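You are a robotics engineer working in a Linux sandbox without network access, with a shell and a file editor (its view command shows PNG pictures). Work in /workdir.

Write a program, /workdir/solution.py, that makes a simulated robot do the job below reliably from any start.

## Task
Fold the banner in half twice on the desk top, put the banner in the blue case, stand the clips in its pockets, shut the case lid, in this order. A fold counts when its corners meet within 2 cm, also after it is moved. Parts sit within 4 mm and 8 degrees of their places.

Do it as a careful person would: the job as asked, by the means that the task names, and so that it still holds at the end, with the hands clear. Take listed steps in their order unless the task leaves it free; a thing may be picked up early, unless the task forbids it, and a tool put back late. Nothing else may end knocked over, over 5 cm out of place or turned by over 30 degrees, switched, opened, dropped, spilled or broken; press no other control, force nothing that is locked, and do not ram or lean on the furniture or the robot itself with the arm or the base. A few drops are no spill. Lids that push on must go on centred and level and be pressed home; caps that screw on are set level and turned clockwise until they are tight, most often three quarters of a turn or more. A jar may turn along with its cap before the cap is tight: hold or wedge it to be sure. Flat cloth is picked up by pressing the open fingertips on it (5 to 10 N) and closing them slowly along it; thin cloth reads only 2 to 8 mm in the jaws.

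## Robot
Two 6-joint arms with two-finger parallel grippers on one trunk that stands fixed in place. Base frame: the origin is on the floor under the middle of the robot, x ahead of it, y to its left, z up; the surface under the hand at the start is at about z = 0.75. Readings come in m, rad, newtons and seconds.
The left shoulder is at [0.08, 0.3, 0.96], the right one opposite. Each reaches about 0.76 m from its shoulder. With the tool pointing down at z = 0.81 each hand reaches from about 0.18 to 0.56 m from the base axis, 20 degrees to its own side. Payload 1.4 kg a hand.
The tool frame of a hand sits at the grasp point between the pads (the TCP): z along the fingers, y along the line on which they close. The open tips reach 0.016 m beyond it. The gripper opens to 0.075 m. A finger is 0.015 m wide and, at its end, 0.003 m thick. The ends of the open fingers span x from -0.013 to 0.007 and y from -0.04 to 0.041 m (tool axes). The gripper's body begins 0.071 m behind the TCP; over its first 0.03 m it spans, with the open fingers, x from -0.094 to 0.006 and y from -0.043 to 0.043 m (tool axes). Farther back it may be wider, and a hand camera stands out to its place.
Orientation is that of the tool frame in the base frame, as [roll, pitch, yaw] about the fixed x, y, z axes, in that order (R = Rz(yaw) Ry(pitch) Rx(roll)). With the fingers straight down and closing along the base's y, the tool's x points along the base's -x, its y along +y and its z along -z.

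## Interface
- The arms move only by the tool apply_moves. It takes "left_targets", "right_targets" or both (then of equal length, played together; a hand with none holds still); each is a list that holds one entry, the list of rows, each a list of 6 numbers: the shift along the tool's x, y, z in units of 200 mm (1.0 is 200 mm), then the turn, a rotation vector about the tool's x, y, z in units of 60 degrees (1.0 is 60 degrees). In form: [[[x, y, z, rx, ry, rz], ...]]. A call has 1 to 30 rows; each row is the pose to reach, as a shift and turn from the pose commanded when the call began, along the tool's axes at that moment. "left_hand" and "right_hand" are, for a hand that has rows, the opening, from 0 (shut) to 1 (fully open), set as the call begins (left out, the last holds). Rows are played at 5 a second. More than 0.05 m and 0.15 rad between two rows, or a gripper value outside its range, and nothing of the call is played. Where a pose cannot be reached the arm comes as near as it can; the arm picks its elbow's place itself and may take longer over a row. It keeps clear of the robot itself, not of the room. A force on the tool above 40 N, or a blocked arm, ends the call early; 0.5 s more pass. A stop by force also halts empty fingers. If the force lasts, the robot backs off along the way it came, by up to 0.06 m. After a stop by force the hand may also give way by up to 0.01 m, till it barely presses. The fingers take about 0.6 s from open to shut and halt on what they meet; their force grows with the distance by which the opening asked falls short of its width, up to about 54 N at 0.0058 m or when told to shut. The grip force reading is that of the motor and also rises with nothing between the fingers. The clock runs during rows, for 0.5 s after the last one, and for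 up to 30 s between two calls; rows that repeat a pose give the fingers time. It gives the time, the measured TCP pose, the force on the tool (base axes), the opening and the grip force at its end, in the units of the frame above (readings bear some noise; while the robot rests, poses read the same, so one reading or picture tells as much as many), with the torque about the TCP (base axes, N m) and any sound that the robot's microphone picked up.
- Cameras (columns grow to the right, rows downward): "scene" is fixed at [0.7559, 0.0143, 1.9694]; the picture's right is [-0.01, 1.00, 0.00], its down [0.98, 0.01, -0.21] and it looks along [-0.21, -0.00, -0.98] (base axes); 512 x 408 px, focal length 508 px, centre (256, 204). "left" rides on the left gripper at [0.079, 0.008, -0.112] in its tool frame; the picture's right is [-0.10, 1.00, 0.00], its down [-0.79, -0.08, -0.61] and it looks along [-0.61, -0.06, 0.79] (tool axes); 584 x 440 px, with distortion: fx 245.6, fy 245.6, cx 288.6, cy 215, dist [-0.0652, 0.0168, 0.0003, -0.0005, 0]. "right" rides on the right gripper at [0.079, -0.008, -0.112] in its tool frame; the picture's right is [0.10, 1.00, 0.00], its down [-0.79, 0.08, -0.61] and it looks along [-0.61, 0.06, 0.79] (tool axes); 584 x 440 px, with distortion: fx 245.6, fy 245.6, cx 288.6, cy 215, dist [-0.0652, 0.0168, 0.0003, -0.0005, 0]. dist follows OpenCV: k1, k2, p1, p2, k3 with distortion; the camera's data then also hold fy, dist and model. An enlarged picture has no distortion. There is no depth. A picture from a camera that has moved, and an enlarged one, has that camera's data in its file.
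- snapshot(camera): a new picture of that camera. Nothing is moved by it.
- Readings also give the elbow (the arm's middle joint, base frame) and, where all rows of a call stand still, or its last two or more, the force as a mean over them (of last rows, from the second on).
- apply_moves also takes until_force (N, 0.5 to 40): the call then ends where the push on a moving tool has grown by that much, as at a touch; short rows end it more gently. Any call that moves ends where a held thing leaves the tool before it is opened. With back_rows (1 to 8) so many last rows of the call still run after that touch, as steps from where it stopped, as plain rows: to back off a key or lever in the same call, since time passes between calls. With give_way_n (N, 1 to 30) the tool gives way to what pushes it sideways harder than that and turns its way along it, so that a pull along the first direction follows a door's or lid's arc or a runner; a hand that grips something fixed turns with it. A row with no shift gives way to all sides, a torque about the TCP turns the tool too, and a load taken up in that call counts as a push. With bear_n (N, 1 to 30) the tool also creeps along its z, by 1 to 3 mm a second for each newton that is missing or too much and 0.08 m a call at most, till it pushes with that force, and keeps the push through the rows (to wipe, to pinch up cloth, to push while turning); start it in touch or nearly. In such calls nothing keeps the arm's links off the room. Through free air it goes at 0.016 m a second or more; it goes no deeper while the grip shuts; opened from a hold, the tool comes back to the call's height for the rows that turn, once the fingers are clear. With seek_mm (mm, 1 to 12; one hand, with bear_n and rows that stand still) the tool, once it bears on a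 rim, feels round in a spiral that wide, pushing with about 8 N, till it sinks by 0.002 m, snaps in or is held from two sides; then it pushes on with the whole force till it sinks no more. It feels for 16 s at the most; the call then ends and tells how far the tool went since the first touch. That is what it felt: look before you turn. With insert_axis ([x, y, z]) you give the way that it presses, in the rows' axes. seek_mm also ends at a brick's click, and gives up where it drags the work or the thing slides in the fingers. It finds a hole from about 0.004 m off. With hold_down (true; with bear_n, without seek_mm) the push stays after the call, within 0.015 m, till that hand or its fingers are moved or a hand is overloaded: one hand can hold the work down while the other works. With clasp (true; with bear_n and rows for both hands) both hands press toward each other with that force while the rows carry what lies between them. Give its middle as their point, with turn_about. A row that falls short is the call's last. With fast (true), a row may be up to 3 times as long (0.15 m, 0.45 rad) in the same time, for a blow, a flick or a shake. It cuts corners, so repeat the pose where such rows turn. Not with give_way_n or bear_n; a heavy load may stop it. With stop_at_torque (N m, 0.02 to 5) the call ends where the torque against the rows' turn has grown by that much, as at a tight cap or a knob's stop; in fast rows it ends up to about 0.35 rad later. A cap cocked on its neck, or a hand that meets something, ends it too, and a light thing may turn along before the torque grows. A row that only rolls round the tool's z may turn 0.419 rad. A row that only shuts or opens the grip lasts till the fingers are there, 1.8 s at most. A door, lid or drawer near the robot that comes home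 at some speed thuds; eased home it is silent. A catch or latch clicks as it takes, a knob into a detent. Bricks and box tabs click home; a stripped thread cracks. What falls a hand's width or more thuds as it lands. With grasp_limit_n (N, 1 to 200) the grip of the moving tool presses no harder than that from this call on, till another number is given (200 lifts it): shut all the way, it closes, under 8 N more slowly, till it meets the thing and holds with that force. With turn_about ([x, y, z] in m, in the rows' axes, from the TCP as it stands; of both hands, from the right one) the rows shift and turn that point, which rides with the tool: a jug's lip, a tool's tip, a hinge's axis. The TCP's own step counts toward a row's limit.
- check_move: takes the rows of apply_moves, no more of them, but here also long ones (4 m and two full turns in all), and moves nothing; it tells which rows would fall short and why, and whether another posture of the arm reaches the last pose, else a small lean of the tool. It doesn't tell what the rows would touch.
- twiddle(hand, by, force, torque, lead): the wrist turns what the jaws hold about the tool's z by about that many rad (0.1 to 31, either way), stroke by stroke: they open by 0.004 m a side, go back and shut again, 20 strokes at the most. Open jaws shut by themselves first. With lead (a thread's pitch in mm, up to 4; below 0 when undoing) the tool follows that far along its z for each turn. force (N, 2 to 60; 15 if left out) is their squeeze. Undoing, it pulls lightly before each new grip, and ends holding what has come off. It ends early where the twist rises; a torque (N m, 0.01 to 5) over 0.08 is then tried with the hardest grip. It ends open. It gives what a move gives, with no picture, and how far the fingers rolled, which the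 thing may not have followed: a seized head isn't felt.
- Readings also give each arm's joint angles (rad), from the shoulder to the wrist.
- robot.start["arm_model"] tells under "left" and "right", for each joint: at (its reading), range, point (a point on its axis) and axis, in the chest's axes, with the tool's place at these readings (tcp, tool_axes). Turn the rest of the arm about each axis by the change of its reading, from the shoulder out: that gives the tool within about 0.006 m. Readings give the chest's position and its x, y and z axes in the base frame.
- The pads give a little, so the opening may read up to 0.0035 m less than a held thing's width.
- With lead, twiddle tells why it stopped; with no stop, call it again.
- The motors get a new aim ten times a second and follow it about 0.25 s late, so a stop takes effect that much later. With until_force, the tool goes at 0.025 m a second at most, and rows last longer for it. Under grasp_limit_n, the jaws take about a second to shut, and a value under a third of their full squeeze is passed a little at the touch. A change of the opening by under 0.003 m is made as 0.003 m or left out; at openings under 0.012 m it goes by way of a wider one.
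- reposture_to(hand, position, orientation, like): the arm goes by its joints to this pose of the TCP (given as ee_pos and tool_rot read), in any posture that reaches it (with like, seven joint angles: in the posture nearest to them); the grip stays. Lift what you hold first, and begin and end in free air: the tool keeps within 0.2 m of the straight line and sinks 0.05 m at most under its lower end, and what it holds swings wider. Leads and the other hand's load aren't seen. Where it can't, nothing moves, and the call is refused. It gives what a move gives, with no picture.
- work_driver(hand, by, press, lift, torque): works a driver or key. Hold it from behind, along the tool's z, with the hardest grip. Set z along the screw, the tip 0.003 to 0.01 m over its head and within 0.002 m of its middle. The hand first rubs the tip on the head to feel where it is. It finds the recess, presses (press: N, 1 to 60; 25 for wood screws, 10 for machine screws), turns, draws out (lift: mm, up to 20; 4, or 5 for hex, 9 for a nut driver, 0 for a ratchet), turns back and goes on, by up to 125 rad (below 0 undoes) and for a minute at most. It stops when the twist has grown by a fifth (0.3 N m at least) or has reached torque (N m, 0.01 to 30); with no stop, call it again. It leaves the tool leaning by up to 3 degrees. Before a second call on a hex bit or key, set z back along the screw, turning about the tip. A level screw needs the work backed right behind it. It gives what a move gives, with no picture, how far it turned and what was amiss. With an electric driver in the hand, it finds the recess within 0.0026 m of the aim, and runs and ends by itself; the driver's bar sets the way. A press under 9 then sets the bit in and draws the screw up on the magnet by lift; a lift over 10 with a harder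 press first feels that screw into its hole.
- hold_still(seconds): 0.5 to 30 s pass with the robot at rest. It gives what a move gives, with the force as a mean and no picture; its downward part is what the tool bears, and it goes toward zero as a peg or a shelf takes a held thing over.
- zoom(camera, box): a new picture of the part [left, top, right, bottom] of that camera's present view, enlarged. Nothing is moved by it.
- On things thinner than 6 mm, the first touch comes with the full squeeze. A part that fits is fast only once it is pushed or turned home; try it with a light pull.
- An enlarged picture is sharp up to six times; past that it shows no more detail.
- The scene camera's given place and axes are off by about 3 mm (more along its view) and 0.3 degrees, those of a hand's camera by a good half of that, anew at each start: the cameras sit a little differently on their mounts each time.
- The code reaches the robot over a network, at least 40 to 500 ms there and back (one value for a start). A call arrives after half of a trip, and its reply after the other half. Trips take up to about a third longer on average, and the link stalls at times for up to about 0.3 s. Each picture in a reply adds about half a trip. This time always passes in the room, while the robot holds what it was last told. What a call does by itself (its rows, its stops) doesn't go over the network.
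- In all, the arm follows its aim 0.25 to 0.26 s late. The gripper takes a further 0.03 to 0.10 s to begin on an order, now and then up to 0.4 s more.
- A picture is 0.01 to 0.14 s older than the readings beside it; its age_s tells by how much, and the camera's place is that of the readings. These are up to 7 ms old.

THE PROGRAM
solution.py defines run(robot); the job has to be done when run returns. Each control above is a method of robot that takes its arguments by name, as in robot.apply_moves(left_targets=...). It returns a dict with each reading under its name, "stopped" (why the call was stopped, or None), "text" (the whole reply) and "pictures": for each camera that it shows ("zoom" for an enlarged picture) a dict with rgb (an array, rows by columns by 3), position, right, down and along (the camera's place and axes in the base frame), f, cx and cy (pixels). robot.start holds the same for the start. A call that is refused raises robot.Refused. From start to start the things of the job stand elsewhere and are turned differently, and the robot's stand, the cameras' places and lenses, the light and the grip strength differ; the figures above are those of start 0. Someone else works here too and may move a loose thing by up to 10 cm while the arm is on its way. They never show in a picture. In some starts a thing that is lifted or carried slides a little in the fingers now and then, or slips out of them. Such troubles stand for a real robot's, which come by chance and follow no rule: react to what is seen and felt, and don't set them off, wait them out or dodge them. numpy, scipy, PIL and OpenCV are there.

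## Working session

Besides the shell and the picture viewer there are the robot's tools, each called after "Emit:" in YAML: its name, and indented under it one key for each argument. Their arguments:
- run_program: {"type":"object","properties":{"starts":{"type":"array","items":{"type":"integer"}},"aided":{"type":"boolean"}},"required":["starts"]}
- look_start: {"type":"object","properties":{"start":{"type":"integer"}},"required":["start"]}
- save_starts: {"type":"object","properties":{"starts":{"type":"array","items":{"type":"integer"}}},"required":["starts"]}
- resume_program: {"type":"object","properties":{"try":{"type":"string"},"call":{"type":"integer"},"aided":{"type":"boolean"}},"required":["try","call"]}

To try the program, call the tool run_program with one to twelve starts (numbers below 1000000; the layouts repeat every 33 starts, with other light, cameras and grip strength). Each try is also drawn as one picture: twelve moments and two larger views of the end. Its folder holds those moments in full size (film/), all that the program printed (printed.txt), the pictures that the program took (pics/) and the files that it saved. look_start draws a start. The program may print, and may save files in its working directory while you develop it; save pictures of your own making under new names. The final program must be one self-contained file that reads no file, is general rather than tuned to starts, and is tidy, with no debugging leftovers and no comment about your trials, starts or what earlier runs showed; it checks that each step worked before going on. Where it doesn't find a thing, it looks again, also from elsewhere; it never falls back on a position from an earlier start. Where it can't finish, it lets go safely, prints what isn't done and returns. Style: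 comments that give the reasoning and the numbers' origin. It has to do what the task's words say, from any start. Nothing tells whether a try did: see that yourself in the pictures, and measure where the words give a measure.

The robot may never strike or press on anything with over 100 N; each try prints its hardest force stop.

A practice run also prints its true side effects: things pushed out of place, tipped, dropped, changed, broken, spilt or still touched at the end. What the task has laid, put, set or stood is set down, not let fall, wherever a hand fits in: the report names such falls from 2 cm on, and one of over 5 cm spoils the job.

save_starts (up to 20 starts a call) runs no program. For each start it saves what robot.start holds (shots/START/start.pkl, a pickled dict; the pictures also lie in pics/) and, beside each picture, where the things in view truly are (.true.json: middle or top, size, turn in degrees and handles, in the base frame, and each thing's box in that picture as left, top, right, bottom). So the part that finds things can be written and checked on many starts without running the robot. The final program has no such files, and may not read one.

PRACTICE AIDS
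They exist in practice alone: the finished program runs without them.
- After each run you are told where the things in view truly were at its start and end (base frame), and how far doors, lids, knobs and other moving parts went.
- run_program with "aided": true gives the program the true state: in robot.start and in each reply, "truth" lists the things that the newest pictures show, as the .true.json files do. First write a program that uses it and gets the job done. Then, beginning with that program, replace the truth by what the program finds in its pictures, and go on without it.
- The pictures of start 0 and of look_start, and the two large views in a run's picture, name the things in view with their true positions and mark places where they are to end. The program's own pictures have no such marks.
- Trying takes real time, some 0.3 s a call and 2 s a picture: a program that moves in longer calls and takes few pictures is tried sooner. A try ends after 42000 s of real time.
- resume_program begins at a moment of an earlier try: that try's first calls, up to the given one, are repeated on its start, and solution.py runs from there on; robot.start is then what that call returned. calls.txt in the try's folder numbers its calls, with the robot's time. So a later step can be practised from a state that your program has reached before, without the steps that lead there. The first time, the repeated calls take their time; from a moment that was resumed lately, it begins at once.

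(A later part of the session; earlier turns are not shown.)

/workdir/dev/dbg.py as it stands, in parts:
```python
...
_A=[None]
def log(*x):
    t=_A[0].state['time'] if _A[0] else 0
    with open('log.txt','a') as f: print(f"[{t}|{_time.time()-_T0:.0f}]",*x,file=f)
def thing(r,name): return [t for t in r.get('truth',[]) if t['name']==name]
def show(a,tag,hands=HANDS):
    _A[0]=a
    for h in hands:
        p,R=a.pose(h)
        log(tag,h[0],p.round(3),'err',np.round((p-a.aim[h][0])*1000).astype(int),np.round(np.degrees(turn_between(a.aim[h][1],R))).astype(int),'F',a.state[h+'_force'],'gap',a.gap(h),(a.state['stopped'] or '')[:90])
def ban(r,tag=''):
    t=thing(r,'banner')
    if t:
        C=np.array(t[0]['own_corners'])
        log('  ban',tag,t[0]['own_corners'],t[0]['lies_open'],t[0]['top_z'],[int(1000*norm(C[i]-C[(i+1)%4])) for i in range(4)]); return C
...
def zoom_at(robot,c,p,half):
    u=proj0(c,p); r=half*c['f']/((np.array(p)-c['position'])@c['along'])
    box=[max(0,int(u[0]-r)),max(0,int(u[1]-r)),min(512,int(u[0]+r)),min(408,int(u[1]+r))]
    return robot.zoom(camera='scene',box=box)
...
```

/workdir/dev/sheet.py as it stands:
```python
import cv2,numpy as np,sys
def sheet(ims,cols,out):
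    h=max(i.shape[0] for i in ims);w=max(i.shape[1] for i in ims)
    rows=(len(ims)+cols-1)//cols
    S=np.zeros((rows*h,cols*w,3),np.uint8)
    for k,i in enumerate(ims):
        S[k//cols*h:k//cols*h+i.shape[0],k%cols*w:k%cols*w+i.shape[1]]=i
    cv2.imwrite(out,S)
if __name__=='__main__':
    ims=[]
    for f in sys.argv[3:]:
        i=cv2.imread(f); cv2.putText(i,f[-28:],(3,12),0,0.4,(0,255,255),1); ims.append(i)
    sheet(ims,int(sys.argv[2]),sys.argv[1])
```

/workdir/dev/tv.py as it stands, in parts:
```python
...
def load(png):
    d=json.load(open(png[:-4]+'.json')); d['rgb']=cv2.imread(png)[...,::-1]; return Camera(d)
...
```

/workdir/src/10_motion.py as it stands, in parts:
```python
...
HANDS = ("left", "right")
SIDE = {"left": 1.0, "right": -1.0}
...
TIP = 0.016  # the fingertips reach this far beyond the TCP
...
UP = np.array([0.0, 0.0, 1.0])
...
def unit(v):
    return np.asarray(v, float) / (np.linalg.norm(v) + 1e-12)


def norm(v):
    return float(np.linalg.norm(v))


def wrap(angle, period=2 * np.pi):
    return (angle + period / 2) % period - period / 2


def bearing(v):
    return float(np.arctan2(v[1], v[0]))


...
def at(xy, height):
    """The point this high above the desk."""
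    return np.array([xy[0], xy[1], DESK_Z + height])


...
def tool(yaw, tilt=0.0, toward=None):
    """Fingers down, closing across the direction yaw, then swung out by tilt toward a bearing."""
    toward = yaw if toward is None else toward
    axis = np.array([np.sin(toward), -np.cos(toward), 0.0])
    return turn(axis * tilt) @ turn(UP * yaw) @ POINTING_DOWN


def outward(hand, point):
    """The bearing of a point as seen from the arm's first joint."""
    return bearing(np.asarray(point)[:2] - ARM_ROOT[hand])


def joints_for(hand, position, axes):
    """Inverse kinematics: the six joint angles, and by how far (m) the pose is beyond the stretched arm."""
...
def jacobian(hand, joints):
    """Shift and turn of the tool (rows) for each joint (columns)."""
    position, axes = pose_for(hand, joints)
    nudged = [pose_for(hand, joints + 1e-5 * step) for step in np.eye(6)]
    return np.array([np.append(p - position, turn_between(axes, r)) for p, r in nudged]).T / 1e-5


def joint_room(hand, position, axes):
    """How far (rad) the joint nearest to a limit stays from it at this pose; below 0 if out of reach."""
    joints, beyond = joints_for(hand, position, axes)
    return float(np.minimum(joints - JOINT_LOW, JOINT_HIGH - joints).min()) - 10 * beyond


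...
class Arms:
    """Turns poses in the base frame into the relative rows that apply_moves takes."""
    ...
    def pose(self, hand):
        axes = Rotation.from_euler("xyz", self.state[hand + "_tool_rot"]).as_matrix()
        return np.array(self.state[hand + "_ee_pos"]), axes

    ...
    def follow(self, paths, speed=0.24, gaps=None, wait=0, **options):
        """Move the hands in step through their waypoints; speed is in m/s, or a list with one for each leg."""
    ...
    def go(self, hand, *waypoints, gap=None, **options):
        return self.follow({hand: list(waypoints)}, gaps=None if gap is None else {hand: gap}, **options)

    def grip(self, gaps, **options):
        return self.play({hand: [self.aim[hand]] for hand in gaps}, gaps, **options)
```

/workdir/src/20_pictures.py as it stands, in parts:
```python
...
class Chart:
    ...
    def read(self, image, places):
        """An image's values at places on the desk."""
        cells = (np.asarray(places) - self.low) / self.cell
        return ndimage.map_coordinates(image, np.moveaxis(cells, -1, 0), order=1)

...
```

```bash
cd /workdir && cat src/20_pictures.py src/30_bannerview.py dev/dbg.py && ls dev runs
```

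```text
# ---------------------------------------------------------------------------------------------
# Pictures
# ---------------------------------------------------------------------------------------------


class Camera:
    """A picture together with the place that it was taken from."""

    def __init__(self, picture):
        self.rgb = np.asarray(picture["rgb"])
        self.position = np.array(picture["position"], float)
        self.axes = np.array([picture["right"], picture["down"], picture["along"]], float).T
        self.focal = np.array([picture["f"], picture.get("fy", picture["f"])], float)
        # The given centre counts from the picture's corner, the pixel indices from a pixel's middle.
        self.centre = np.array([picture["cx"], picture["cy"]], float) - 0.5
        self.lens = np.array(picture.get("dist", np.zeros(5)), float)

    def pixels(self, points):
        local = (np.asarray(points) - self.position) @ self.axes
        depth = np.maximum(local[..., 2], 1e-3)
        x, y = np.clip(local[..., 0] / depth, -3, 3), np.clip(local[..., 1] / depth, -3, 3)
        k1, k2, p1, p2, k3 = self.lens
        r2 = x * x + y * y
        radial = 1 + r2 * (k1 + r2 * (k2 + r2 * k3))
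        bent = np.stack([x * radial + 2 * p1 * x * y + p2 * (r2 + 2 * x * x),
                         y * radial + p1 * (r2 + 2 * y * y) + 2 * p2 * x * y], -1)
        return bent * self.focal + self.centre

    def rays(self, pixels):
        flat = ((np.asarray(pixels, float) - self.centre) / self.focal).reshape(-1, 1, 2)
        straight = cv2.undistortPoints(flat, np.eye(3), self.lens).reshape(-1, 2)
        return np.column_stack([straight, np.ones(len(straight))]) @ self.axes.T

    def on_plane(self, pixels, height):
        rays = self.rays(pixels)
        reach = (DESK_Z + height - self.position[2]) / np.minimum(rays[:, 2], -1e-3)
        return (self.position + rays * reach[:, None])[:, :2]

    def sample(self, image, points, outside=0):
        """The values of an image of this camera where the points (an array of rows and columns) show."""
        where = self.pixels(points).astype(np.float32)
        return cv2.remap(image, where[..., 0], where[..., 1], cv2.INTER_LINEAR, borderValue=(outside,) * 4)


def tints(rgb):
    """Logarithmic red-to-green and blue-to-green ratios, which shadows leave alone, and the brightness."""
    logs = np.log(cv2.GaussianBlur(rgb.astype(np.float32), (0, 0), 0.6) + 6)
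    return logs[..., 0] - logs[..., 1], logs[..., 2] - logs[..., 1], logs.mean(-1)


def purpleness(rgb):
    """About 0.55 on the banner's ground, 0.15 on its print and near 0 on desk, robot, case and clips."""
    red, blue, _ = tints(rgb)
    return np.where(blue > -0.05, 0.55 * blue + 0.83 * red, np.minimum(0.55 * blue + 0.83 * red, 0)).astype(np.float32)


def disc(radius):
    return cv2.getStructuringElement(cv2.MORPH_ELLIPSE, (2 * radius + 1, 2 * radius + 1))


class Chart:
    """A level rectangle over the desk as a grid of cells: rows run along x, columns along y."""

    def __init__(self, low, high, height=0.0, cell=0.001):
        self.low, self.cell = np.array(low, float), cell
        x, y = (np.arange(low[k], high[k], cell) for k in (0, 1))
        self.points = np.stack([*np.meshgrid(x, y, indexing="ij"), np.full((len(x), len(y)), DESK_Z + height)], -1)

    def read(self, image, places):
        """An image's values at places on the desk."""
        cells = (np.asarray(places) - self.low) / self.cell
        return ndimage.map_coordinates(image, np.moveaxis(cells, -1, 0), order=1)

    def outline(self, mask):
        """The longest outline in a mask, counterclockwise on the desk."""
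        contours, _ = cv2.findContours(mask.astype(np.uint8), cv2.RETR_EXTERNAL, cv2.CHAIN_APPROX_NONE)
        line = self.low + max(contours, key=len)[:, 0, ::-1] * self.cell
        return line if cv2.contourArea(line.astype(np.float32), True) > 0 else line[::-1]
# ---------------------------------------------------------------------------------------------
# Seeing the banner
# ---------------------------------------------------------------------------------------------

# Measured on the flat banner: its sides, and the middle of the pale stripe inside each short side.
LONG, SHORT, STRIPE = 0.36, 0.28, 0.028


class Tip:
    """A pointed place of the banner's outline, with the two edges that leave it."""

    def __init__(self, place, edges):
        self.place, self.edges = place, edges
        self.inward = unit(edges[0] + edges[1])
        self.angle = float(np.arccos(np.clip(edges[0] @ edges[1], -1, 1)))
        self.stripe = 0.0  # how clearly the stripe lies as it does at a true corner, 0 to 1
        self.long_edge = None


class BannerView:
    """The banner's outline on the desk and the tips of that outline, from one picture."""

    def __init__(self, camera, low, high, blind=None):
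        self.chart = chart = Chart(low, high, 0.002)
        self.tint = camera.sample(purpleness(camera.rgb), chart.points)
        if blind is not None:
            self.tint[blind(chart.points)] = 0
        ground = cv2.morphologyEx((self.tint > 0.3).astype(np.uint8), cv2.MORPH_OPEN, disc(1))
        # The print is too pale to tell from the floor by itself, but it is never far from the ground colour.
        mask = ground | (cv2.morphologyEx(ground, cv2.MORPH_CLOSE, disc(11)) & (self.tint > 0.06))
        labels, count = ndimage.label(ndimage.binary_fill_holes(cv2.morphologyEx(mask, cv2.MORPH_CLOSE, disc(2))))
        sizes = np.bincount(labels.ravel(), minlength=2)[1:]
        self.mask = labels == 1 + sizes.argmax()
        self.area = sizes.max() * chart.cell**2
        self.found = self.area > 4e-4
        self.tips = []
        if self.found:
            self.middle = chart.points[self.mask][:, :2].mean(0)
            self.line = self._even(chart.outline(self.mask))
            self._find_tips()

    @staticmethod
    def _even(line):
        """The outline smoothed and with one point for each millimetre."""
        line = ndimage.gaussian_filter1d(line, 1.5, axis=0, mode="wrap")
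        line = np.vstack([line, line[:1]])
        run = np.append(0, np.cumsum(np.linalg.norm(np.diff(line, axis=0), axis=1)))
        steps = np.arange(0, run[-1], 0.001)
        return np.column_stack([np.interp(steps, run, line[:, k]) for k in (0, 1)])

    def _find_tips(self):
        line = self.line
        ahead, behind = np.roll(line, -18, 0) - line, np.roll(line, 18, 0) - line
        opening = (np.arctan2(behind[:, 1], behind[:, 0]) - np.arctan2(ahead[:, 1], ahead[:, 0])) % (2 * np.pi)
        sharpest = (opening == ndimage.minimum_filter1d(opening, 31, mode="wrap")) & (opening < np.radians(140))
        for index in np.flatnonzero(sharpest):
            sides = [line[(index + sign * np.arange(5, 26)) % len(line)] for sign in (1, -1)]
            edges = [unit(side[10:].mean(0) - side[:10].mean(0)) for side in sides]
            tip = Tip(line[index], edges)
            if np.radians(55) < tip.angle < np.radians(125):
                along = np.linalg.solve(np.array([edges[0], -edges[1]]).T, sides[1].mean(0) - sides[0].mean(0))
                meeting = sides[0].mean(0) + along[0] * edges[0]
                if norm(meeting - tip.place) < 0.007:
                    tip.place = meeting
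                    self._find_stripe(tip)
            self.tips.append(tip)

    def _find_stripe(self, tip):
        """A true corner, unlike a fold, has the stripe beside one edge, ending on the other."""
        sideways = np.linspace(0.006, 0.022, 5)[:, None]
        depths = np.arange(0.005, 0.056, 0.001)
        for long_edge, short_edge in (tip.edges, tip.edges[::-1]):
            patch = tip.place + sideways[..., None] * short_edge + depths[None, :, None] * long_edge
            inside = self.chart.read(self.mask.astype(np.float32), patch) > 0.5
            pale = ((self.chart.read(self.tint, patch) < 0.4) & inside).mean(0)
            dark = ((self.chart.read(self.tint, patch) > 0.4) & inside).mean(0)
            for middle in np.arange(STRIPE - 0.009, STRIPE + 0.005, 0.001):
                off = depths - middle
                score = min(pale[abs(off) < 0.0015].mean(), dark[off < -0.008].mean(),
                            dark[(off > 0.008) & (off < 0.016)].mean())
                if score > tip.stripe:
                    tip.stripe, tip.long_edge = score, long_edge
import time as _time, pickle as _pickle
_T0=_time.time()
_A=[None]
def log(*x):
    t=_A[0].state['time'] if _A[0] else 0
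    with open('log.txt','a') as f: print(f"[{t}|{_time.time()-_T0:.0f}]",*x,file=f)
def thing(r,name): return [t for t in r.get('truth',[]) if t['name']==name]
def show(a,tag,hands=HANDS):
    _A[0]=a
    for h in hands:
        p,R=a.pose(h)
        log(tag,h[0],p.round(3),'err',np.round((p-a.aim[h][0])*1000).astype(int),np.round(np.degrees(turn_between(a.aim[h][1],R))).astype(int),'F',a.state[h+'_force'],'gap',a.gap(h),(a.state['stopped'] or '')[:90])
def ban(r,tag=''):
    t=thing(r,'banner')
    if t:
        C=np.array(t[0]['own_corners'])
        log('  ban',tag,t[0]['own_corners'],t[0]['lies_open'],t[0]['top_z'],[int(1000*norm(C[i]-C[(i+1)%4])) for i in range(4)]); return C
def proj0(c,p):
    d=np.array(p)-c['position']; z=d@c['along']
    return np.array([c['cx']+c['f']*(d@c['right'])/z,c['cy']+c['f']*(d@c['down'])/z])
def zoom_at(robot,c,p,half):
    u=proj0(c,p); r=half*c['f']/((np.array(p)-c['position'])@c['along'])
    box=[max(0,int(u[0]-r)),max(0,int(u[1]-r)),min(512,int(u[0]+r)),min(408,int(u[1]+r))]
    return robot.zoom(camera='scene',box=box)
def lean(hand,p,yaw=None,tmin=0.0,room=0.2):
    o=outward(hand,p)
    for t in np.arange(tmin,1.5,0.05):
        R=tool(o if yaw is None else yaw,t,o)
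        if joint_room(hand,np.array(p),R)>room: return np.array(p),R
    log('unreachable',hand,p); return np.array(p),tool(o if yaw is None else yaw,0.6,o)
dev:
base0.py
colstat.py
dbg.py
e1.py
e2.py
e3.py
e4.py
e5.py
last.sh
pics.sh
poseerr.py
sheet.py
t1.py
tv.py

runs:
002_start1
004_start0
005_start0
006_start1
006_start12
006_start2
006_start3
006_start5
006_start8
007_start0
007_start19
007_start3
007_start7
008_start3
008_start9
```

```bash
cd /workdir && cat dev/e4.py && cat dev/last.sh dev/pics.sh dev/tv.py && ls runs/007_start3 runs/007_start3/pics && cat runs/007_start3/log.txt | cut -c1-220
```

```text
def pinch(a,h,xy,opening=0.04):
    p,R=lean(h,at(xy,0.02))
    a.go(h,(at(xy,0.10),R),gap=opening,speed=0.4); 
    a.go(h,(at(xy,0.022),R),speed=0.12); show(a,'low',[h])
    e=a.pose(h)[0]-at(xy,0.022); 
    a.play({h:[(a.aim[h][0]-[e[0],e[1],0],R)]*7},bear_n=6,insert_axis=(R.T@-UP).tolist()); show(a,'bear',[h])
    a.play({h:[a.aim[h]]*5},{h:0},bear_n=6,insert_axis=(R.T@-UP).tolist()); show(a,'shut',[h])
def stretch(a,x,yc,z,d0):
    P=lambda d:{h:[lean(h,[x,yc+SIDE[h]*d/2,z])] for h in HANDS}
    a.follow(P(d0)); show(a,'lifted')
    a.follow(P(0.48),speed=0.06,until_force=8); show(a,'taut')
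    d=norm(a.pose('left')[0]-a.pose('right')[0]); log('span',d)
    return d
def run(robot):
    a=Arms(robot); _A[0]=a; cam=robot.start['pictures']['scene']
    C=ban(robot.start); case=np.array(thing(robot.start,'blue case')[0]['centre'])
    xe=case[0]-0.175; yc=max(case[1]+0.37,0.0)
    look=lambda tag:ban(zoom_at(robot,cam,[case[0]+0.03,yc,0.75],0.28),tag)
    h,o='left','right'
    home=lambda k:(np.array([0.2,0.45*SIDE[k],1.0]),tool(0.6*SIDE[k]))
    a.follow({k:[(a.aim[k][0]+[0,0,0.04],a.aim[k][1])] for k in HANDS})
    pinch(a,h,C[0]+0.022*unit(C.mean(0)-C[0]))
    x=xe+0.13
    a.go(h,lean(h,a.aim[h][0]+[0,0,0.15]),lean(h,[x,yc-0.12,1.19]),lean(h,[x,yc+0.02,1.0]),lean(h,[x,yc+0.19,0.87])); show(a,'dragged',[h])
    C=look('kite')
    g=C[2]+0.02*unit(C[0]-C[2])
    a.go(o,lean(o,at(g,0.15)),speed=0.4)
    pinch(a,o,g)
    a.follow({k:[lean(k,[*a.aim[k][0][:2],0.92])] for k in HANDS})
    d=stretch(a,x+0.12,yc,1.0,0.3)-0.015
    C=look('taut')
    P=lambda *xz:{h:[lean(h,[x,yc+SIDE[h]*d/2,z]) for x,z in xz] for h in HANDS}
    a.follow(P((xe+0.26,0.97),(xe+0.15,0.85),(xe+0.03,0.79))); show(a,'laid')
    a.grip({k:0.03 for k in HANDS})
    a.follow({k:[(a.aim[k][0]+[0,0,0.1],a.aim[k][1]),home(k)] for k in HANDS},speed=[0.24,0.5])
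    C=look('laid')
#!/bin/bash
# prints log.txt of the last batch of runs (optional grep pattern)
B=$(ls runs | tail -1 | cut -d_ -f1)
for R in runs/${B}_*; do echo "== $R"; cat $R/log.txt 2>/dev/null | grep -E "${1:-.}" | cut -c1-${2:-200}; done
#!/bin/bash
# contact sheet of the last batch: pics.sh COLS GLOB
B=$(ls runs | tail -1 | cut -d_ -f1)
python3 dev/sheet.py v/a.png $1 $(ls runs/${B}_*/pics/*$2.png | grep -v /000_)
import glob,json,pickle,sys,os
sys.path.insert(0,'/workdir/dev')
from sheet import sheet
for f in sorted(glob.glob('/workdir/src/*.py')): exec(open(f).read())
np.set_printoptions(precision=3,suppress=True,linewidth=200)
def load(png):
    d=json.load(open(png[:-4]+'.json')); d['rgb']=cv2.imread(png)[...,::-1]; return Camera(d)
def draw_view(c,v,label=''):
    im=np.ascontiguousarray(c.sample(c.rgb,v.chart.points)[...,::-1])
    px=lambda p:tuple(int(round(x)) for x in ((p-v.chart.low)/v.chart.cell)[::-1])
    if v.found:
        for p in v.line[::2]: cv2.circle(im,px(p),0,(0,255,0),-1)
        for t in v.tips:
            col=(0,0,255) if t.stripe>0.6 else (0,255,255)
            for e in t.edges: cv2.line(im,px(t.place),px(t.place+e*(0.05 if e is t.long_edge and t.stripe>.6 else 0.02)),col,1)
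            cv2.putText(im,f'{np.degrees(t.angle):.0f}/{t.stripe:.1f}',px(t.place-0.012*t.inward),0,0.4,col,1)
    cv2.putText(im,label+f' A={v.area:.3f}',(3,12),0,0.45,(255,255,255),1)
    return im
runs/007_start3:
calls.txt
film
film.png
log.txt
pics
printed.txt
solution.py

runs/007_start3/pics:
000_left.json
000_left.png
000_right.json
000_right.png
000_scene.json
000_scene.png
009_zoom.json
009_zoom.png
020_zoom.json
020_zoom.png
025_zoom.json
025_zoom.png
[0.0|0]   ban  [[0.355, 0.111, 0.76], [0.431, 0.087, 0.751], [0.589, 0.081, 0.751], [0.458, 0.128, 0.796]] 0.23 0.834 [80, 158, 146, 110]
[3.8|11] low l [0.375 0.104 0.781] err [-2 -5  9] [ 0  0 -1] F [0.5, -0.5, 2.2] gap 0.04 
[5.8|27] bear l [0.382 0.107 0.769] err [0 0 0] [0 0 0] F [-1.5, -0.3, 7.6] gap 0.04 
[7.9|44] shut l [0.385 0.109 0.768] err [0 0 0] [0 0 0] F [-0.2, 0.5, 8.5] gap 0.0 
[12.9|59] dragged l [0.387 0.247 0.856] err [ -3   2 -14] [0 2 0] F [0.4, 1.0, 1.3] gap 0.0 
[12.9|60]   ban kite [[0.349, 0.108, 0.751], [0.431, 0.084, 0.751], [0.589, 0.081, 0.751], [0.459, 0.128, 0.797]] 0.24 0.834 [85, 158, 145, 120]
[17.1|77] low r [0.566 0.085 0.778] err [-3  2  6] [0 1 0] F [2.8, 2.6, 0.3] gap 0.04 
[19.1|94] bear r [0.576 0.087 0.776] err [0 0 0] [0 0 0] F [-8.1, -5.7, 5.6] gap 0.04 
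[25.4|147] shut r [0.591 0.099 0.775] err [0 0 0] [0 0 0] F [-5.0, -2.6, 7.4] gap 0.0018 
[28.4|171] lifted l [0.513 0.208 0.987] err [  3   3 -13] [0 0 0] F [-7.5, 2.2, -3.0] gap 0.0 
[28.4|171] lifted r [ 0.525 -0.089  0.985] err [ 15   6 -15] [-2  0  0] F [-6.3, -3.2, -1.2] gap 0.0018 
[29.7|183] taut l [0.513 0.215 0.984] err [0 0 0] [0 0 0] F [-2.6, 1.3, -0.2] gap 0.0 stopped in row 2 (right hand): the force on the tool changed by as much as was asked; the 
[29.7|183] taut r [ 0.524 -0.097  0.966] err [0 0 0] [0 0 0] F [-6.6, -3.5, -3.2] gap 0.0018 stopped in row 2 (right hand): the force on the tool changed by as much as was asked; the 
[29.7|183] span 0.31217760970319447
[29.7|184]   ban taut [[0.422, 0.142, 0.768], [0.416, 0.058, 0.751], [0.516, -0.107, 0.948], [0.526, 0.012, 0.794]] 0.23 0.953 [85, 275, 194, 168]
[32.0|207] laid l [0.276 0.21  0.79 ] err [-14   6   0] [ 1  4 -1] F [2.2, -0.7, -2.0] gap 0.0 
[32.0|207] laid r [ 0.265 -0.11   0.786] err [-25 -16  -4] [-4  5  0] F [2.5, 2.8, -3.7] gap 0.0018 
[35.1|232]   ban laid [[0.45, 0.136, 0.771], [0.415, 0.057, 0.751], [0.262, -0.086, 0.769], [0.459, -0.025, 0.783]] 0.28 0.798 [88, 210, 206, 161]
```

View /workdir/start0/pics/000_scene.png

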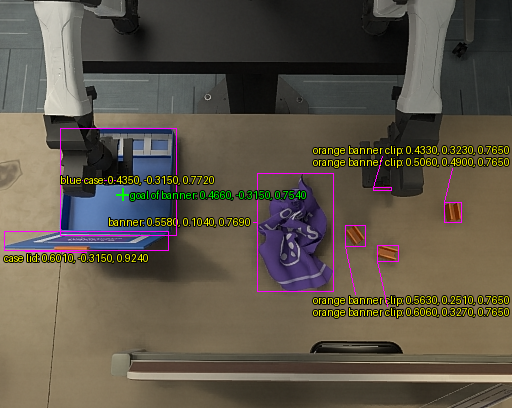

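```bash
cd /workdir && cat dev/e5.py && cat dev/poseerr.py && python3 dev/poseerr.py 2>&1 | tail -30
```

```text
def run(robot):
    a=Arms(robot); _A[0]=a; rng=np.random.default_rng(1); D=[]
    case=np.array(thing(robot.start,'blue case')[0]['centre'])
    def rec(tag,pics=None):
        D.append(dict(tag=tag,aim=dict(a.aim),s={k:v for k,v in a.state.items() if k!='pictures'},pics=pics))
    def hold(tag,n=1):
        for k in range(n):
            a.state=robot.hold_still(seconds=0.5); rec(tag+'h')
    base={'left':np.array([0.35,0.4,0.86]),'right':case+[-0.1,0,0.09]}
    for i in range(10):
        P={}
        for h in HANDS:
            while 1:
                p=base[h]+rng.uniform(-1,1,3)*[0.05,0.1,0.02]
                R=tool(outward(h,p)+rng.uniform(-1.6,1.6))
                if joint_room(h,p,R)>.2:break
            P[h]=[(p,R)]
        a.follow(P); rec('big'); hold('big',2)
        r=robot.snapshot(camera='right'); rec('pic',r['pictures'])
    for d in ([.002,0,0],[.002,0,0],[.002,0,0],[.002,0,0],[-.002,0,0],[-.002,0,0],[-.002,0,0],[-.002,0,0],[-.002,0,0],[0,.002,0],[0,.002,0],[0,.002,0],[0,-.002,0],[0,-.002,0],[0,-.002,0],[0,-.002,0],[0,0,.003],[0,0,.003],[0,0,.003],[0,0,.003],[0,0,-.003],[0,0,-.003],[0,0,-.003],[0,0,-.003],[0,0,-.003],[0,0,-.003]):
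        a.follow({h:[(a.aim[h][0]+d,a.aim[h][1])] for h in HANDS}); rec('small')
    h='right'; g=case[:2]+[0.0,0.03]; R=tool(0)
    a.go(h,(at(g,0.1),R)); a.go(h,(at(g,0.03),R),gap=0.04); rec('low'); log(a.state['text'])
    keep=a.aim[h]
    a.play({h:[a.aim[h]]*5},bear_n=6); a.aim[h]=keep; rec('bear'); log(a.state['text'])
    hold('bear')
    a.play({h:[a.aim[h]]*3},{h:0},bear_n=6); a.aim[h]=keep; rec('shut'); log(a.state['text'])
    a.go(h,(at(g,0.1),R)); rec('up'); hold('up',2)
    a.go(h,(at(g,0.03),R),gap=0.04); rec('low')
    for k in range(7):
        a.go(h,(a.aim[h][0]-[0,0,.006],R)); rec('push')
    a.go(h,(at(g,0.1),R)); rec('up')
    a.state=robot.reposture_to(hand=h,position=at(g,0.12).tolist(),orientation=Rotation.from_matrix(R).as_euler('xyz').tolist()); a.aim[h]=(at(g,0.12),R); rec('repost'); log(a.state['text']); hold('rep',2)
    _pickle.dump(D,open('D.pkl','wb'))
import json,pickle,numpy as np,cv2,itertools
from scipy.optimize import least_squares
from scipy.spatial.transform import Rotation as Rot
for s in range(33):
    p=pickle.load(open(f'shots/{s}/start.pkl','rb'))
    c=p['pictures']['left']; T=json.load(open(f'shots/{s}/pics/000_left.true.json'))['things']
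    cl=[t for t in T if t['name']=='orange banner clip' and 'box' in t and t['box'][0]>2 and t['box'][1]>2 and t['box'][2]<580]
    if len(cl)<3: continue
    R0=np.array([c['right'],c['down'],c['along']]).T; tcp=np.array(p['left_ee_pos'])
    K=np.array([[c['f'],0,c['cx']],[0,c['fy'],c['cy']],[0,0,1]])
    def res(x):
        dR=Rot.from_rotvec(x[:3]).as_matrix(); R=dR@R0; o=tcp+dR@(c['position']-tcp)+x[3:]
        out=[]
        for t in cl:
            P=np.array(list(itertools.product([-.02,.02],[-.0125,.0125],[-.015,.015])))@Rot.from_euler('z',t['yaw'],degrees=True).as_matrix().T+t['centre']
            u=cv2.projectPoints((P-o)@R,np.zeros(3),np.zeros(3),K,c['dist'])[0][:,0]
            out+=list(np.r_[u.min(0),u.max(0)]-t['box'])
        return np.array(out)
    r=least_squares(res,np.zeros(6),loss='soft_l1',x_scale=[.05]*3+[.01]*3)
    print(s,len(cl),'rot',np.degrees(r.x[:3]).round(1),'tcp',(r.x[3:]*1000).round(1),'res',np.median(abs(r.fun)).round(1),abs(r.fun).max().round(0),c['f'],c['rgb'].shape)
0 4 rot [ 1.6 -1.   1.6] tcp [-1.  -0.7  0.7] res 0.3 1.0 245.6 (440, 584, 3)
1 3 rot [-1.  -1.7  3.4] tcp [-2.9 -2.2  1.5] res 0.2 1.0 245.6 (440, 584, 3)
2 4 rot [ 3.1 -4.   5. ] tcp [-6.3 10.   5.5] res 0.4 15.0 245.6 (440, 584, 3)
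3 3 rot [-1.5 -4.9  0.3] tcp [ 0.8 -2.4  3. ] res 0.5 2.0 245.6 (440, 584, 3)
4 4 rot [1.2 2.6 0.5] tcp [-3.6 -1.1  8.5] res 0.5 4.0 245.6 (440, 584, 3)
8 4 rot [ 1.4 -0.1 -0.6] tcp [-0.5 -0.8  3.5] res 0.5 2.0 245.6 (440, 584, 3)
9 3 rot [-1.9  4.3 -2. ] tcp [3.5 0.5 6.6] res 0.3 1.0 245.6 (440, 584, 3)
11 3 rot [-5.8  3.4  2.2] tcp [  5.6 -12.6 -13.3] res 0.3 1.0 245.6 (440, 584, 3)
13 4 rot [ 1.6 -1.2  2.9] tcp [-8.5  7.6  5.7] res 0.4 16.0 245.6 (440, 584, 3)
15 3 rot [-4.3  8.9 -0.3] tcp [-0.7 -9.1 42.5] res 0.9 16.0 245.6 (440, 584, 3)
17 4 rot [-1.3  2.2  3.7] tcp [-0.  -2.6  3.2] res 0.4 19.0 245.6 (440, 584, 3)
18 4 rot [0.4 0.5 0.4] tcp [-1.2  2.   1.3] res 0.6 6.0 245.6 (440, 584, 3)
19 3 rot [ 1.5  0.5 -4.2] tcp [-0.7 -1.4  0.9] res 0.3 1.0 245.6 (440, 584, 3)
20 4 rot [ 0.2  2.7 -0.6] tcp [-1.  -9.8  2.8] res 0.4 12.0 245.6 (440, 584, 3)
21 4 rot [-0.5  0.9  1.3] tcp [0.8 1.9 3.2] res 0.3 17.0 245.6 (440, 584, 3)
25 4 rot [-1.9 -0.8  1.7] tcp [ 1.1 -2.8 -1.7] res 0.4 15.0 245.6 (440, 584, 3)
27 3 rot [-3.1 -1.2 -2.4] tcp [-38.8  29.7  37.3] res 0.8 9.0 245.6 (440, 584, 3)
29 4 rot [ 1.1 -1.7 -1.7] tcp [-5.1  0.3 -1.7] res 0.7 15.0 245.6 (440, 584, 3)
32 4 rot [-3.3  4.5  0.1] tcp [  3.7 -19.6   3.9] res 0.7 25.0 245.6 (440, 584, 3)
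```

View /workdir/runs/007_start0/film.png

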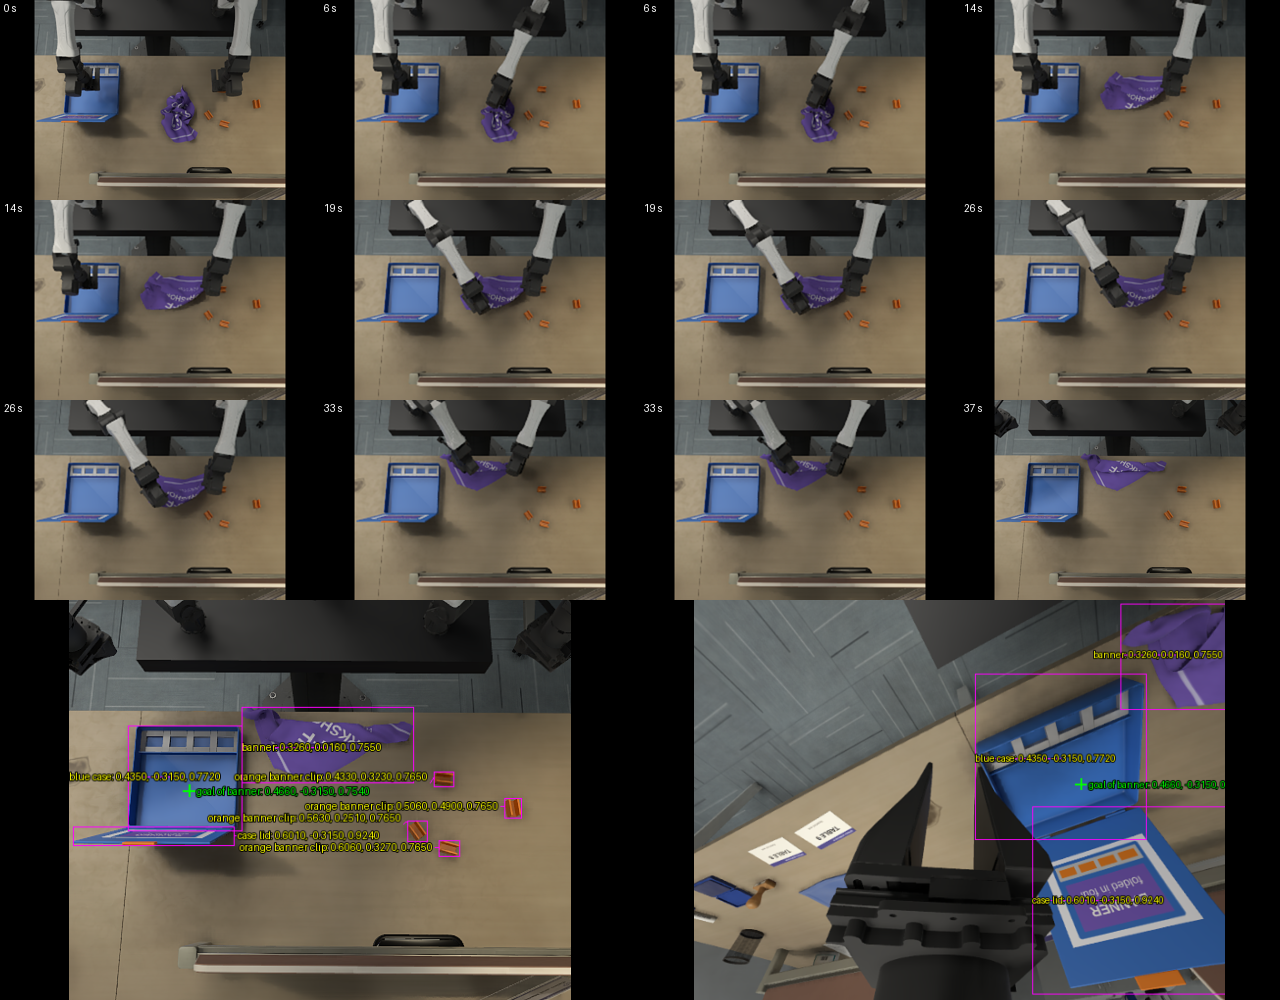

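```bash
cd /workdir && cat > dev/kfit.py <<'E'
exec(open('dev/tv.py').read())
rows=[]
for s in (3,9):
    D=pickle.load(open(f'runs/008_start{s}/D.pkl','rb'))
    for d in D:
        if d['tag'] in('bigh','push','small','low','uph'):
            for h in HANDS:
                if d['tag'] in('push','low','uph') and h=='left': continue
                S=d['s']; q=np.array(S[h+'_joint angles']); qc=joints_for(h,*d['aim'][h])[0]
                J=jacobian(h,q); tau=J.T@np.r_[S[h+'_force'],S[h+'_ft_torque']]
                rows.append((s,h,d['tag'],qc-q,tau))
                if d['tag'] in('push','low') : print(s,d['tag'],np.degrees(qc-q).round(1),tau.round(2),S[h+'_force'],np.round(S[h+'_ee_pos'],4),S['stopped'] and 'stop')
for s in (3,9):
  for h in HANDS:
    E=np.array([r[3] for r in rows if r[0]==s and r[1]==h]);T=np.array([r[4] for r in rows if r[0]==s and r[1]==h])
    print(s,h,[ (np.polyfit(E[:,j],T[:,j],1).round(1).tolist(),np.corrcoef(E[:,j],T[:,j])[0,1].round(2)) for j in range(6)])
E
python3 dev/kfit.py 2>&1 | cut -c1-260 | sed 's/np.float64//g'
```

```text
Traceback (most recent call last):
  File "/workdir/dev/kfit.py", line 10, in <module>
    J=jacobian(h,q); tau=J.T@np.r_[S[h+'_force'],S[h+'_ft_torque']]
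  File "<string>", line 115, in jacobian
  File "<string>", line 104, in pose_for
ValueError: too many values to unpack (expected 6)
```

```bash
cd /workdir && python3 - <<'E'
exec(open('dev/tv.py').read())
D=pickle.load(open(f'runs/008_start3/D.pkl','rb'))
d=D[1]; S=d['s']; print(S.keys()); print(S['left_joint angles'], joints_for('left',np.array(S['left_ee_pos']),Rotation.from_euler('xyz',S['left_tool_rot']).as_matrix()))
E
sed -i "s/q=np.array(S\[h+'_joint angles'\]);/q=joints_for(h,np.array(S[h+'_ee_pos']),Rotation.from_euler('xyz',S[h+'_tool_rot']).as_matrix())[0];/" dev/kfit.py; python3 dev/kfit.py 2>&1 | cut -c1-260 | sed 's/np.float64//g'
```

```text
dict_keys(['stopped', 'text', 'time', 'left_ee_pos', 'left_tool_rot', 'left_force', 'left_mean force', 'left_ft_torque', 'left_finger_gap', 'left_grasp_force', 'left_joint angles', 'left_elbow', 'right_ee_pos', 'right_tool_rot', 'right_force', 'right_mean force', 'right_ft_torque', 'right_finger_gap', 'right_grasp_force', 'right_joint angles', 'right_elbow', 'chest position', 'chest axes', 'truth'])
[-0.696, 0.436, 0.0, 1.824, 0.883, 1.569, 1.306] (array([ 0.695,  0.437,  1.82 ,  0.885,  0.   , -1.305]), 0.0)
3 low [-0.3  1.  -0.2 -1.6 -0.1  0.6] [ 0.01 -0.87 -0.63 -0.05 -0.01 -0.06] [0.8, -0.1, 2.2] [ 0.43  -0.283  0.787] None
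3 low [-0.2 -1.5 -0.6  1.2 -0.1  0.3] [-0.02 -3.16 -1.86  0.08 -0.08 -0.04] [1.4, -0.1, 8.3] [ 0.431 -0.284  0.768] None
3 push [-0.3 -0.9 -0.3  0.3  0.   0.2] [ 0.37 -3.04 -1.3   0.5  -0.02 -0.02] [-0.5, 0.8, 8.8] [ 0.431 -0.284  0.767] None
3 push [-0.3 -0.1 -0.1 -0.7  0.   0.2] [ 0.43 -3.71 -1.63  0.61  0.07  0.03] [-0.3, 1.1, 10.8] [ 0.431 -0.284  0.767] None
3 push [-0.3  0.5  0.1 -1.6  0.   0.2] [ 0.02 -3.77 -1.14  1.11 -0.12 -0.07] [-2.0, -0.2, 12.0] [ 0.431 -0.284  0.767] None
3 push [-0.3  1.3  0.3 -2.5  0.   0.3] [ 0.12 -4.5  -1.4   1.27 -0.1  -0.03] [-2.3, 0.1, 14.2] [ 0.431 -0.283  0.767] None
3 push [-0.3  2.   0.5 -3.4  0.   0.3] [ 0.09 -5.4  -1.54  1.65 -0.07 -0.07] [-3.3, -0.1, 17.3] [ 0.431 -0.283  0.766] None
3 push [-0.3  2.6  0.6 -4.2  0.   0.3] [ 0.62 -6.34 -1.92  1.8   0.18 -0.02] [-3.5, 1.3, 20.0] [ 0.431 -0.284  0.765] None
3 push [-0.3  3.2  1.  -5.3  0.   0.3] [ 0.1  -7.24 -1.92  2.26 -0.01 -0.02] [-5.0, 0.0, 23.2] [ 0.431 -0.284  0.765] None
9 low [-0.3  0.7  0.5 -2.1  0.2  0.3] [-0.17 -0.32 -0.31 -0.08 -0.13 -0.09] [0.6, -0.6, 0.7] [ 0.431 -0.284  0.787] None
9 low [-0.3 -1.2 -0.7  1.   0.2  0.3] [ 0.31 -2.38 -1.06  0.41  0.05  0.02] [-0.1, 0.8, 7.0] [ 0.431 -0.284  0.77 ] None
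9 push [-0.3 -0.5 -0.4  0.   0.2  0.3] [ 0.02 -2.64 -0.96  0.67 -0.1  -0.01] [-0.8, 0.0, 8.2] [ 0.431 -0.284  0.769] None
9 push [-0.3  0.1  0.  -1.1  0.2  0.3] [ 0.05 -2.63 -0.13  1.42 -0.1  -0.03] [-3.7, -0.1, 9.7] [ 0.431 -0.284  0.769] None
9 push [-0.2  0.8  0.2 -2.1  0.2  0.4] [ 0.16 -3.57 -0.54  1.6  -0.09 -0.02] [-3.7, 0.2, 12.5] [ 0.43  -0.284  0.769] None
9 push [-0.3  1.5  0.4 -3.   0.2  0.3] [ 0.53 -4.56 -0.57  2.08  0.    0.01] [-5.4, 1.1, 16.0] [ 0.43  -0.284  0.769] None
9 push [-0.3  2.3  0.6 -3.9  0.2  0.3] [ 0.24 -5.36 -1.17  2.   -0.21 -0.04] [-4.5, 0.3, 17.9] [ 0.43  -0.284  0.769] None
9 push [-0.3  2.8  1.1 -5.2  0.3  0.3] [ 0.43 -6.66 -1.34  2.52 -0.23 -0.08] [-6.2, 0.6, 22.2] [ 0.43  -0.284  0.768] None
9 push [-0.4  3.2  1.8 -6.7  0.6  0.2] [ 0.46 -7.41 -1.69  2.6  -0.26 -0.03] [-6.2, 0.8, 24.2] [ 0.43  -0.284  0.768] None
3 left [([-21.3, -0.0], (-0.44)), ([16.1, 0.2], (0.47)), ([-84.5, -0.2], (-0.85)), ([36.7, -0.5], (0.47)), ([4.1, 0.0], (0.06)), ([2.4, 0.1], (0.17))]
3 right [([-31.5, -0.0], (-0.58)), ([-48.4, -1.0], (-0.55)), ([-46.6, -0.5], (-0.69)), ([-10.5, -0.2], (-0.31)), ([-2.9, 0.0], (-0.13)), ([-0.9, -0.0], (-0.09))]
9 left [([-15.1, -0.0], (-0.36)), ([17.9, 0.2], (0.54)), ([-95.5, -0.3], (-0.76)), ([66.6, -0.5], (0.56)), ([6.9, 0.1], (0.22)), ([0.5, 0.1], (0.03))]
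9 right [([-33.8, -0.0], (-0.54)), ([-57.0, -0.9], (-0.63)), ([-44.2, -0.5], (-0.71)), ([-16.5, -0.1], (-0.49)), ([-5.2, 0.0], (-0.12)), ([-1.6, -0.0], (-0.15))]
```

```bash
cd /workdir && python3 - <<'E'
import json,numpy as np
for s in range(33):
    T={}
    cl={}
    for cam in('scene','left','right'):
        for t in json.load(open(f'shots/{s}/pics/000_{cam}.true.json'))['things']:
            if t['name']=='orange banner clip': cl[tuple(t['centre'])]=t['yaw']
            else: T[t['name']]=t
    c=np.array(T['blue case']['centre']); C=np.array(T['banner']['own_corners'])
    o=np.array([c[0]-0.175,c[1]])
    f=lambda p:'(%d,%d)'%tuple(np.round((np.array(p[:2])-o)*100))
    print(s,'xe %.2f cy %.2f'%tuple(o),'clips',' '.join(f(k) for k in sorted(cl,key=lambda k:k[1])),'| cor',' '.join(f(k) for k in C))
E
```

```text
0 xe 0.26 cy -0.32 clips (30,57) (17,64) (35,64) (25,80) | cor (15,44) (23,41) (40,41) (39,52)
1 xe 0.26 cy -0.32 clips (24,59) (5,64) (11,76) (25,77) | cor (11,41) (18,35) (32,39) (34,46)
2 xe 0.21 cy -0.27 clips (18,68) (12,72) (44,74) (4,76) | cor (5,47) (14,44) (27,48) (15,43)
3 xe 0.26 cy -0.32 clips (20,60) (10,65) (27,66) (6,76) | cor (9,43) (17,40) (33,40) (20,44)
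4 xe 0.31 cy -0.47 clips (23,57) (10,60) (14,68) (6,74) | cor (7,50) (15,46) (33,45) (31,57)
5 xe 0.31 cy -0.47 clips (5,54) (42,58) (23,64) (10,79) | cor (12,44) (19,41) (36,41) (38,54)
6 xe 0.26 cy -0.27 clips (32,53) (19,59) (46,62) (7,74) | cor (20,48) (26,41) (42,38) (43,43)
7 xe 0.26 cy -0.32 clips (4,63) (17,70) (4,71) (35,73) | cor (20,49) (26,43) (44,44) (44,52)
8 xe 0.26 cy -0.32 clips (6,50) (32,55) (13,60) (33,62) | cor (8,53) (13,46) (27,36) (15,47)
9 xe 0.26 cy -0.32 clips (40,52) (2,60) (15,68) (9,80) | cor (20,42) (27,39) (38,40) (31,43)
10 xe 0.31 cy -0.27 clips (24,56) (23,66) (12,69) (25,73) | cor (14,53) (21,47) (38,42) (28,52)
11 xe 0.21 cy -0.27 clips (27,55) (4,62) (36,62) (1,73) | cor (16,46) (25,41) (37,45) (33,40)
12 xe 0.21 cy -0.27 clips (5,57) (21,62) (47,62) (33,71) | cor (21,55) (22,45) (32,34) (39,43)
13 xe 0.26 cy -0.12 clips (20,64) (16,71) (4,76) (15,79) | cor (20,47) (25,41) (38,39) (29,38)
14 xe 0.26 cy -0.32 clips (50,61) (24,62) (27,68) (6,70) | cor (17,53) (24,44) (36,43) (34,44)
15 xe 0.26 cy -0.17 clips (26,66) (9,66) (39,73) (9,78) | cor (15,53) (20,45) (35,42) (37,47)
16 xe 0.26 cy -0.52 clips (2,61) (18,63) (11,73) (3,75) | cor (17,48) (22,40) (36,35) (37,36)
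17 xe 0.26 cy -0.52 clips (5,62) (25,70) (9,80) (28,80) | cor (10,56) (14,47) (29,42) (34,52)
18 xe 0.26 cy -0.32 clips (11,53) (13,64) (22,67) (8,79) | cor (17,50) (23,42) (38,38) (43,42)
19 xe 0.26 cy -0.32 clips (38,58) (16,66) (29,71) (10,74) | cor (15,47) (19,41) (35,34) (31,46)
20 xe 0.26 cy -0.21 clips (4,54) (26,68) (26,74) (9,80) | cor (9,49) (13,42) (29,38) (19,44)
21 xe 0.26 cy -0.32 clips (27,56) (12,64) (26,69) (12,73) | cor (13,50) (17,42) (33,36) (35,45)
22 xe 0.31 cy -0.21 clips (24,58) (37,60) (8,64) (20,65) | cor (14,47) (22,44) (37,45) (22,47)
23 xe 0.21 cy -0.27 clips (36,60) (6,62) (50,62) (7,75) | cor (15,45) (19,37) (33,35) (37,38)
24 xe 0.21 cy -0.17 clips (2,56) (21,58) (14,67) (38,68) | cor (14,48) (18,40) (29,30) (29,36)
25 xe 0.21 cy -0.27 clips (16,54) (29,59) (31,72) (10,73) | cor (13,52) (20,45) (36,41) (26,45)
26 xe 0.26 cy -0.21 clips (24,60) (21,68) (2,69) (6,78) | cor (18,55) (24,49) (38,41) (33,51)
27 xe 0.26 cy -0.21 clips (23,60) (23,69) (23,78) (31,80) | cor (18,59) (23,50) (40,50) (29,48)
28 xe 0.21 cy -0.27 clips (34,51) (29,68) (8,76) (44,77) | cor (14,44) (21,37) (35,36) (22,38)
29 xe 0.31 cy -0.47 clips (24,58) (1,66) (6,73) (27,77) | cor (9,43) (17,40) (33,36) (18,43)
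30 xe 0.26 cy -0.32 clips (4,54) (28,65) (35,68) (30,76) | cor (14,52) (19,46) (32,39) (30,42)
31 xe 0.26 cy -0.32 clips (5,51) (29,64) (29,71) (10,72) | cor (16,48) (22,40) (35,37) (39,40)
32 xe 0.21 cy -0.27 clips (15,51) (22,63) (39,68) (23,71) | cor (18,50) (22,41) (37,41) (35,43)
```

```bash
cd /workdir && cat >> src/10_motion.py <<'E'


def upright(hand, point, yaw=None, room=0.15):
    """The pose at a point with the fingers as near to vertical as the reach allows."""
    point, out = np.array(point, float), outward(hand, point)
    poses = [(point, tool(out if yaw is None else yaw, tilt, out)) for tilt in np.arange(0, 1.6, 0.04)]
    rooms = [min(joint_room(hand, *pose), room) for pose in poses]
    return poses[int(np.argmax(rooms))]


def level_jaws(hand, point, closing, slack=0.5, most_tilt=0.62):
    """Yaw and tilt for working at a point with both fingertips equally low, closing near a given bearing.

    Returns the cost of that choice too, or None where the hand cannot work there.
    """
    out = outward(hand, point)
    best = None
    for off in np.arange(-np.pi / 2, np.pi / 2, np.pi / 18):
        yaw = out + wrap(closing + np.pi / 2 + off - out, np.pi)
        for tilt in np.arange(0, most_tilt, 0.1):
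            cost = abs(off) / slack + tilt / 0.4
            if best and cost >= best[0]:
                break
            if min(joint_room(hand, point + UP * rise, tool(yaw, tilt)) for rise in (-0.015, 0.05)) > 0.1:
                best = cost, yaw, tilt
    return best
E
cat > dev/e6.py <<'E'
PARK={k:(np.array([0.2,0.45*SIDE[k],1.0]),tool(0.6*SIDE[k])) for k in HANDS}
def pinch(a,T,opening=0.045,depth=0.018,limit=None):
    "T: hand -> (xy, closing bearing)"
    R={};Y={}
    for h,(xy,cl) in T.items():
        c,yaw,tilt=level_jaws(h,at(xy,TIP),cl); R[h]=tool(yaw,tilt); Y[h]=yaw; log('pinch',h,xy.round(3),'yaw',round(np.degrees(yaw)),'tilt',round(tilt,2))
    a.follow({h:[upright(h,at(T[h][0],0.16),Y[h]),(at(T[h][0],0.07),R[h]),(at(T[h][0],0.03),R[h])] for h in T},speed=[0.5,0.24,0.15],gaps={h:opening for h in T})
    E={h:np.append(a.pose(h)[0][:2]-T[h][0],0) for h in T}; show(a,'low',T)
    a.follow({h:[(at(T[h][0],TIP-depth)-E[h],R[h])] for h in T},speed=0.08); show(a,'press',T)
    a.grip({h:0 for h in T},grasp_limit_n=limit or 30)
    a.grip({h:0 for h in T},grasp_limit_n=200); show(a,'shut',T)
    a.follow({h:[(at(T[h][0],0.07),R[h])] for h in T},speed=0.2); show(a,'up',T)
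    return Y
def release(a,H):
    a.grip({k:0.04 for k in H})
    a.follow({k:[upright(k,a.aim[k][0]+[0,0,0.12],bearing(-a.aim[k][1][:2,0])),PARK[k]] for k in H},speed=[0.24,0.5])
def run(robot):
    a=Arms(robot); _A[0]=a; cam=robot.start['pictures']['scene']
    C=ban(robot.start); case=np.array(thing(robot.start,'blue case')[0]['centre'])
    xe=case[0]-0.175; yc=case[1]+0.36
    look=lambda tag:ban(zoom_at(robot,cam,[case[0]+0.0,yc,0.75],0.3),tag)[:,:2]
    C=C[:,:2]
    a.follow({k:[(a.aim[k][0]+[0,0,0.04],a.aim[k][1]),PARK[k]] for k in HANDS},speed=0.4)
    h,o='left','right'
    d=unit(C[1]-C[0])
    pinch(a,{h:(C[0]+0.025*d,bearing(d))})
    x=xe+0.12
    a.go(h,upright(h,a.aim[h][0]+[0,0,0.2]),upright(h,[x,yc-0.12,1.22]),upright(h,[x,yc-0.02,1.12]),upright(h,[x,yc+0.16,0.98]),upright(h,[x,yc+0.24,0.92])); show(a,'dragged',[h])
    C=look('kite')
    d=unit(C[0]-C[2])
    pinch(a,{o:(C[2]+0.028*d,bearing(d))})
    x=xe+0.06
    P=lambda s,*xz:{h:[upright(h,[x,yc+SIDE[h]*s/2,z]) for x,z in xz] for h in HANDS}
    a.follow(P(0.33,(x,1.02))); show(a,'lifted')
    for s in(0.38,0.41,0.43):
        a.follow(P(s,(x,1.02)),speed=0.1); show(a,'s%.2f'%s); log('span',norm(a.pose('left')[0]-a.pose('right')[0]))
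    look('taut')
    a.follow(P(0.41,(xe+0.05,0.95),(xe+0.17,0.84),(xe+0.26,0.79)),speed=0.2); show(a,'laid')
    release(a,HANDS)
    C=look('laid')
    # long edges are 1-2 and 3-0 or 0-1 and 2-3
E
cat > dev/b.sh <<'E'
#!/bin/bash
cd /workdir; cat src/*.py dev/dbg.py dev/$1.py > solution.py; python3 -m py_compile solution.py && echo built
E
chmod +x dev/b.sh; dev/b.sh e6
```

```text
built
```

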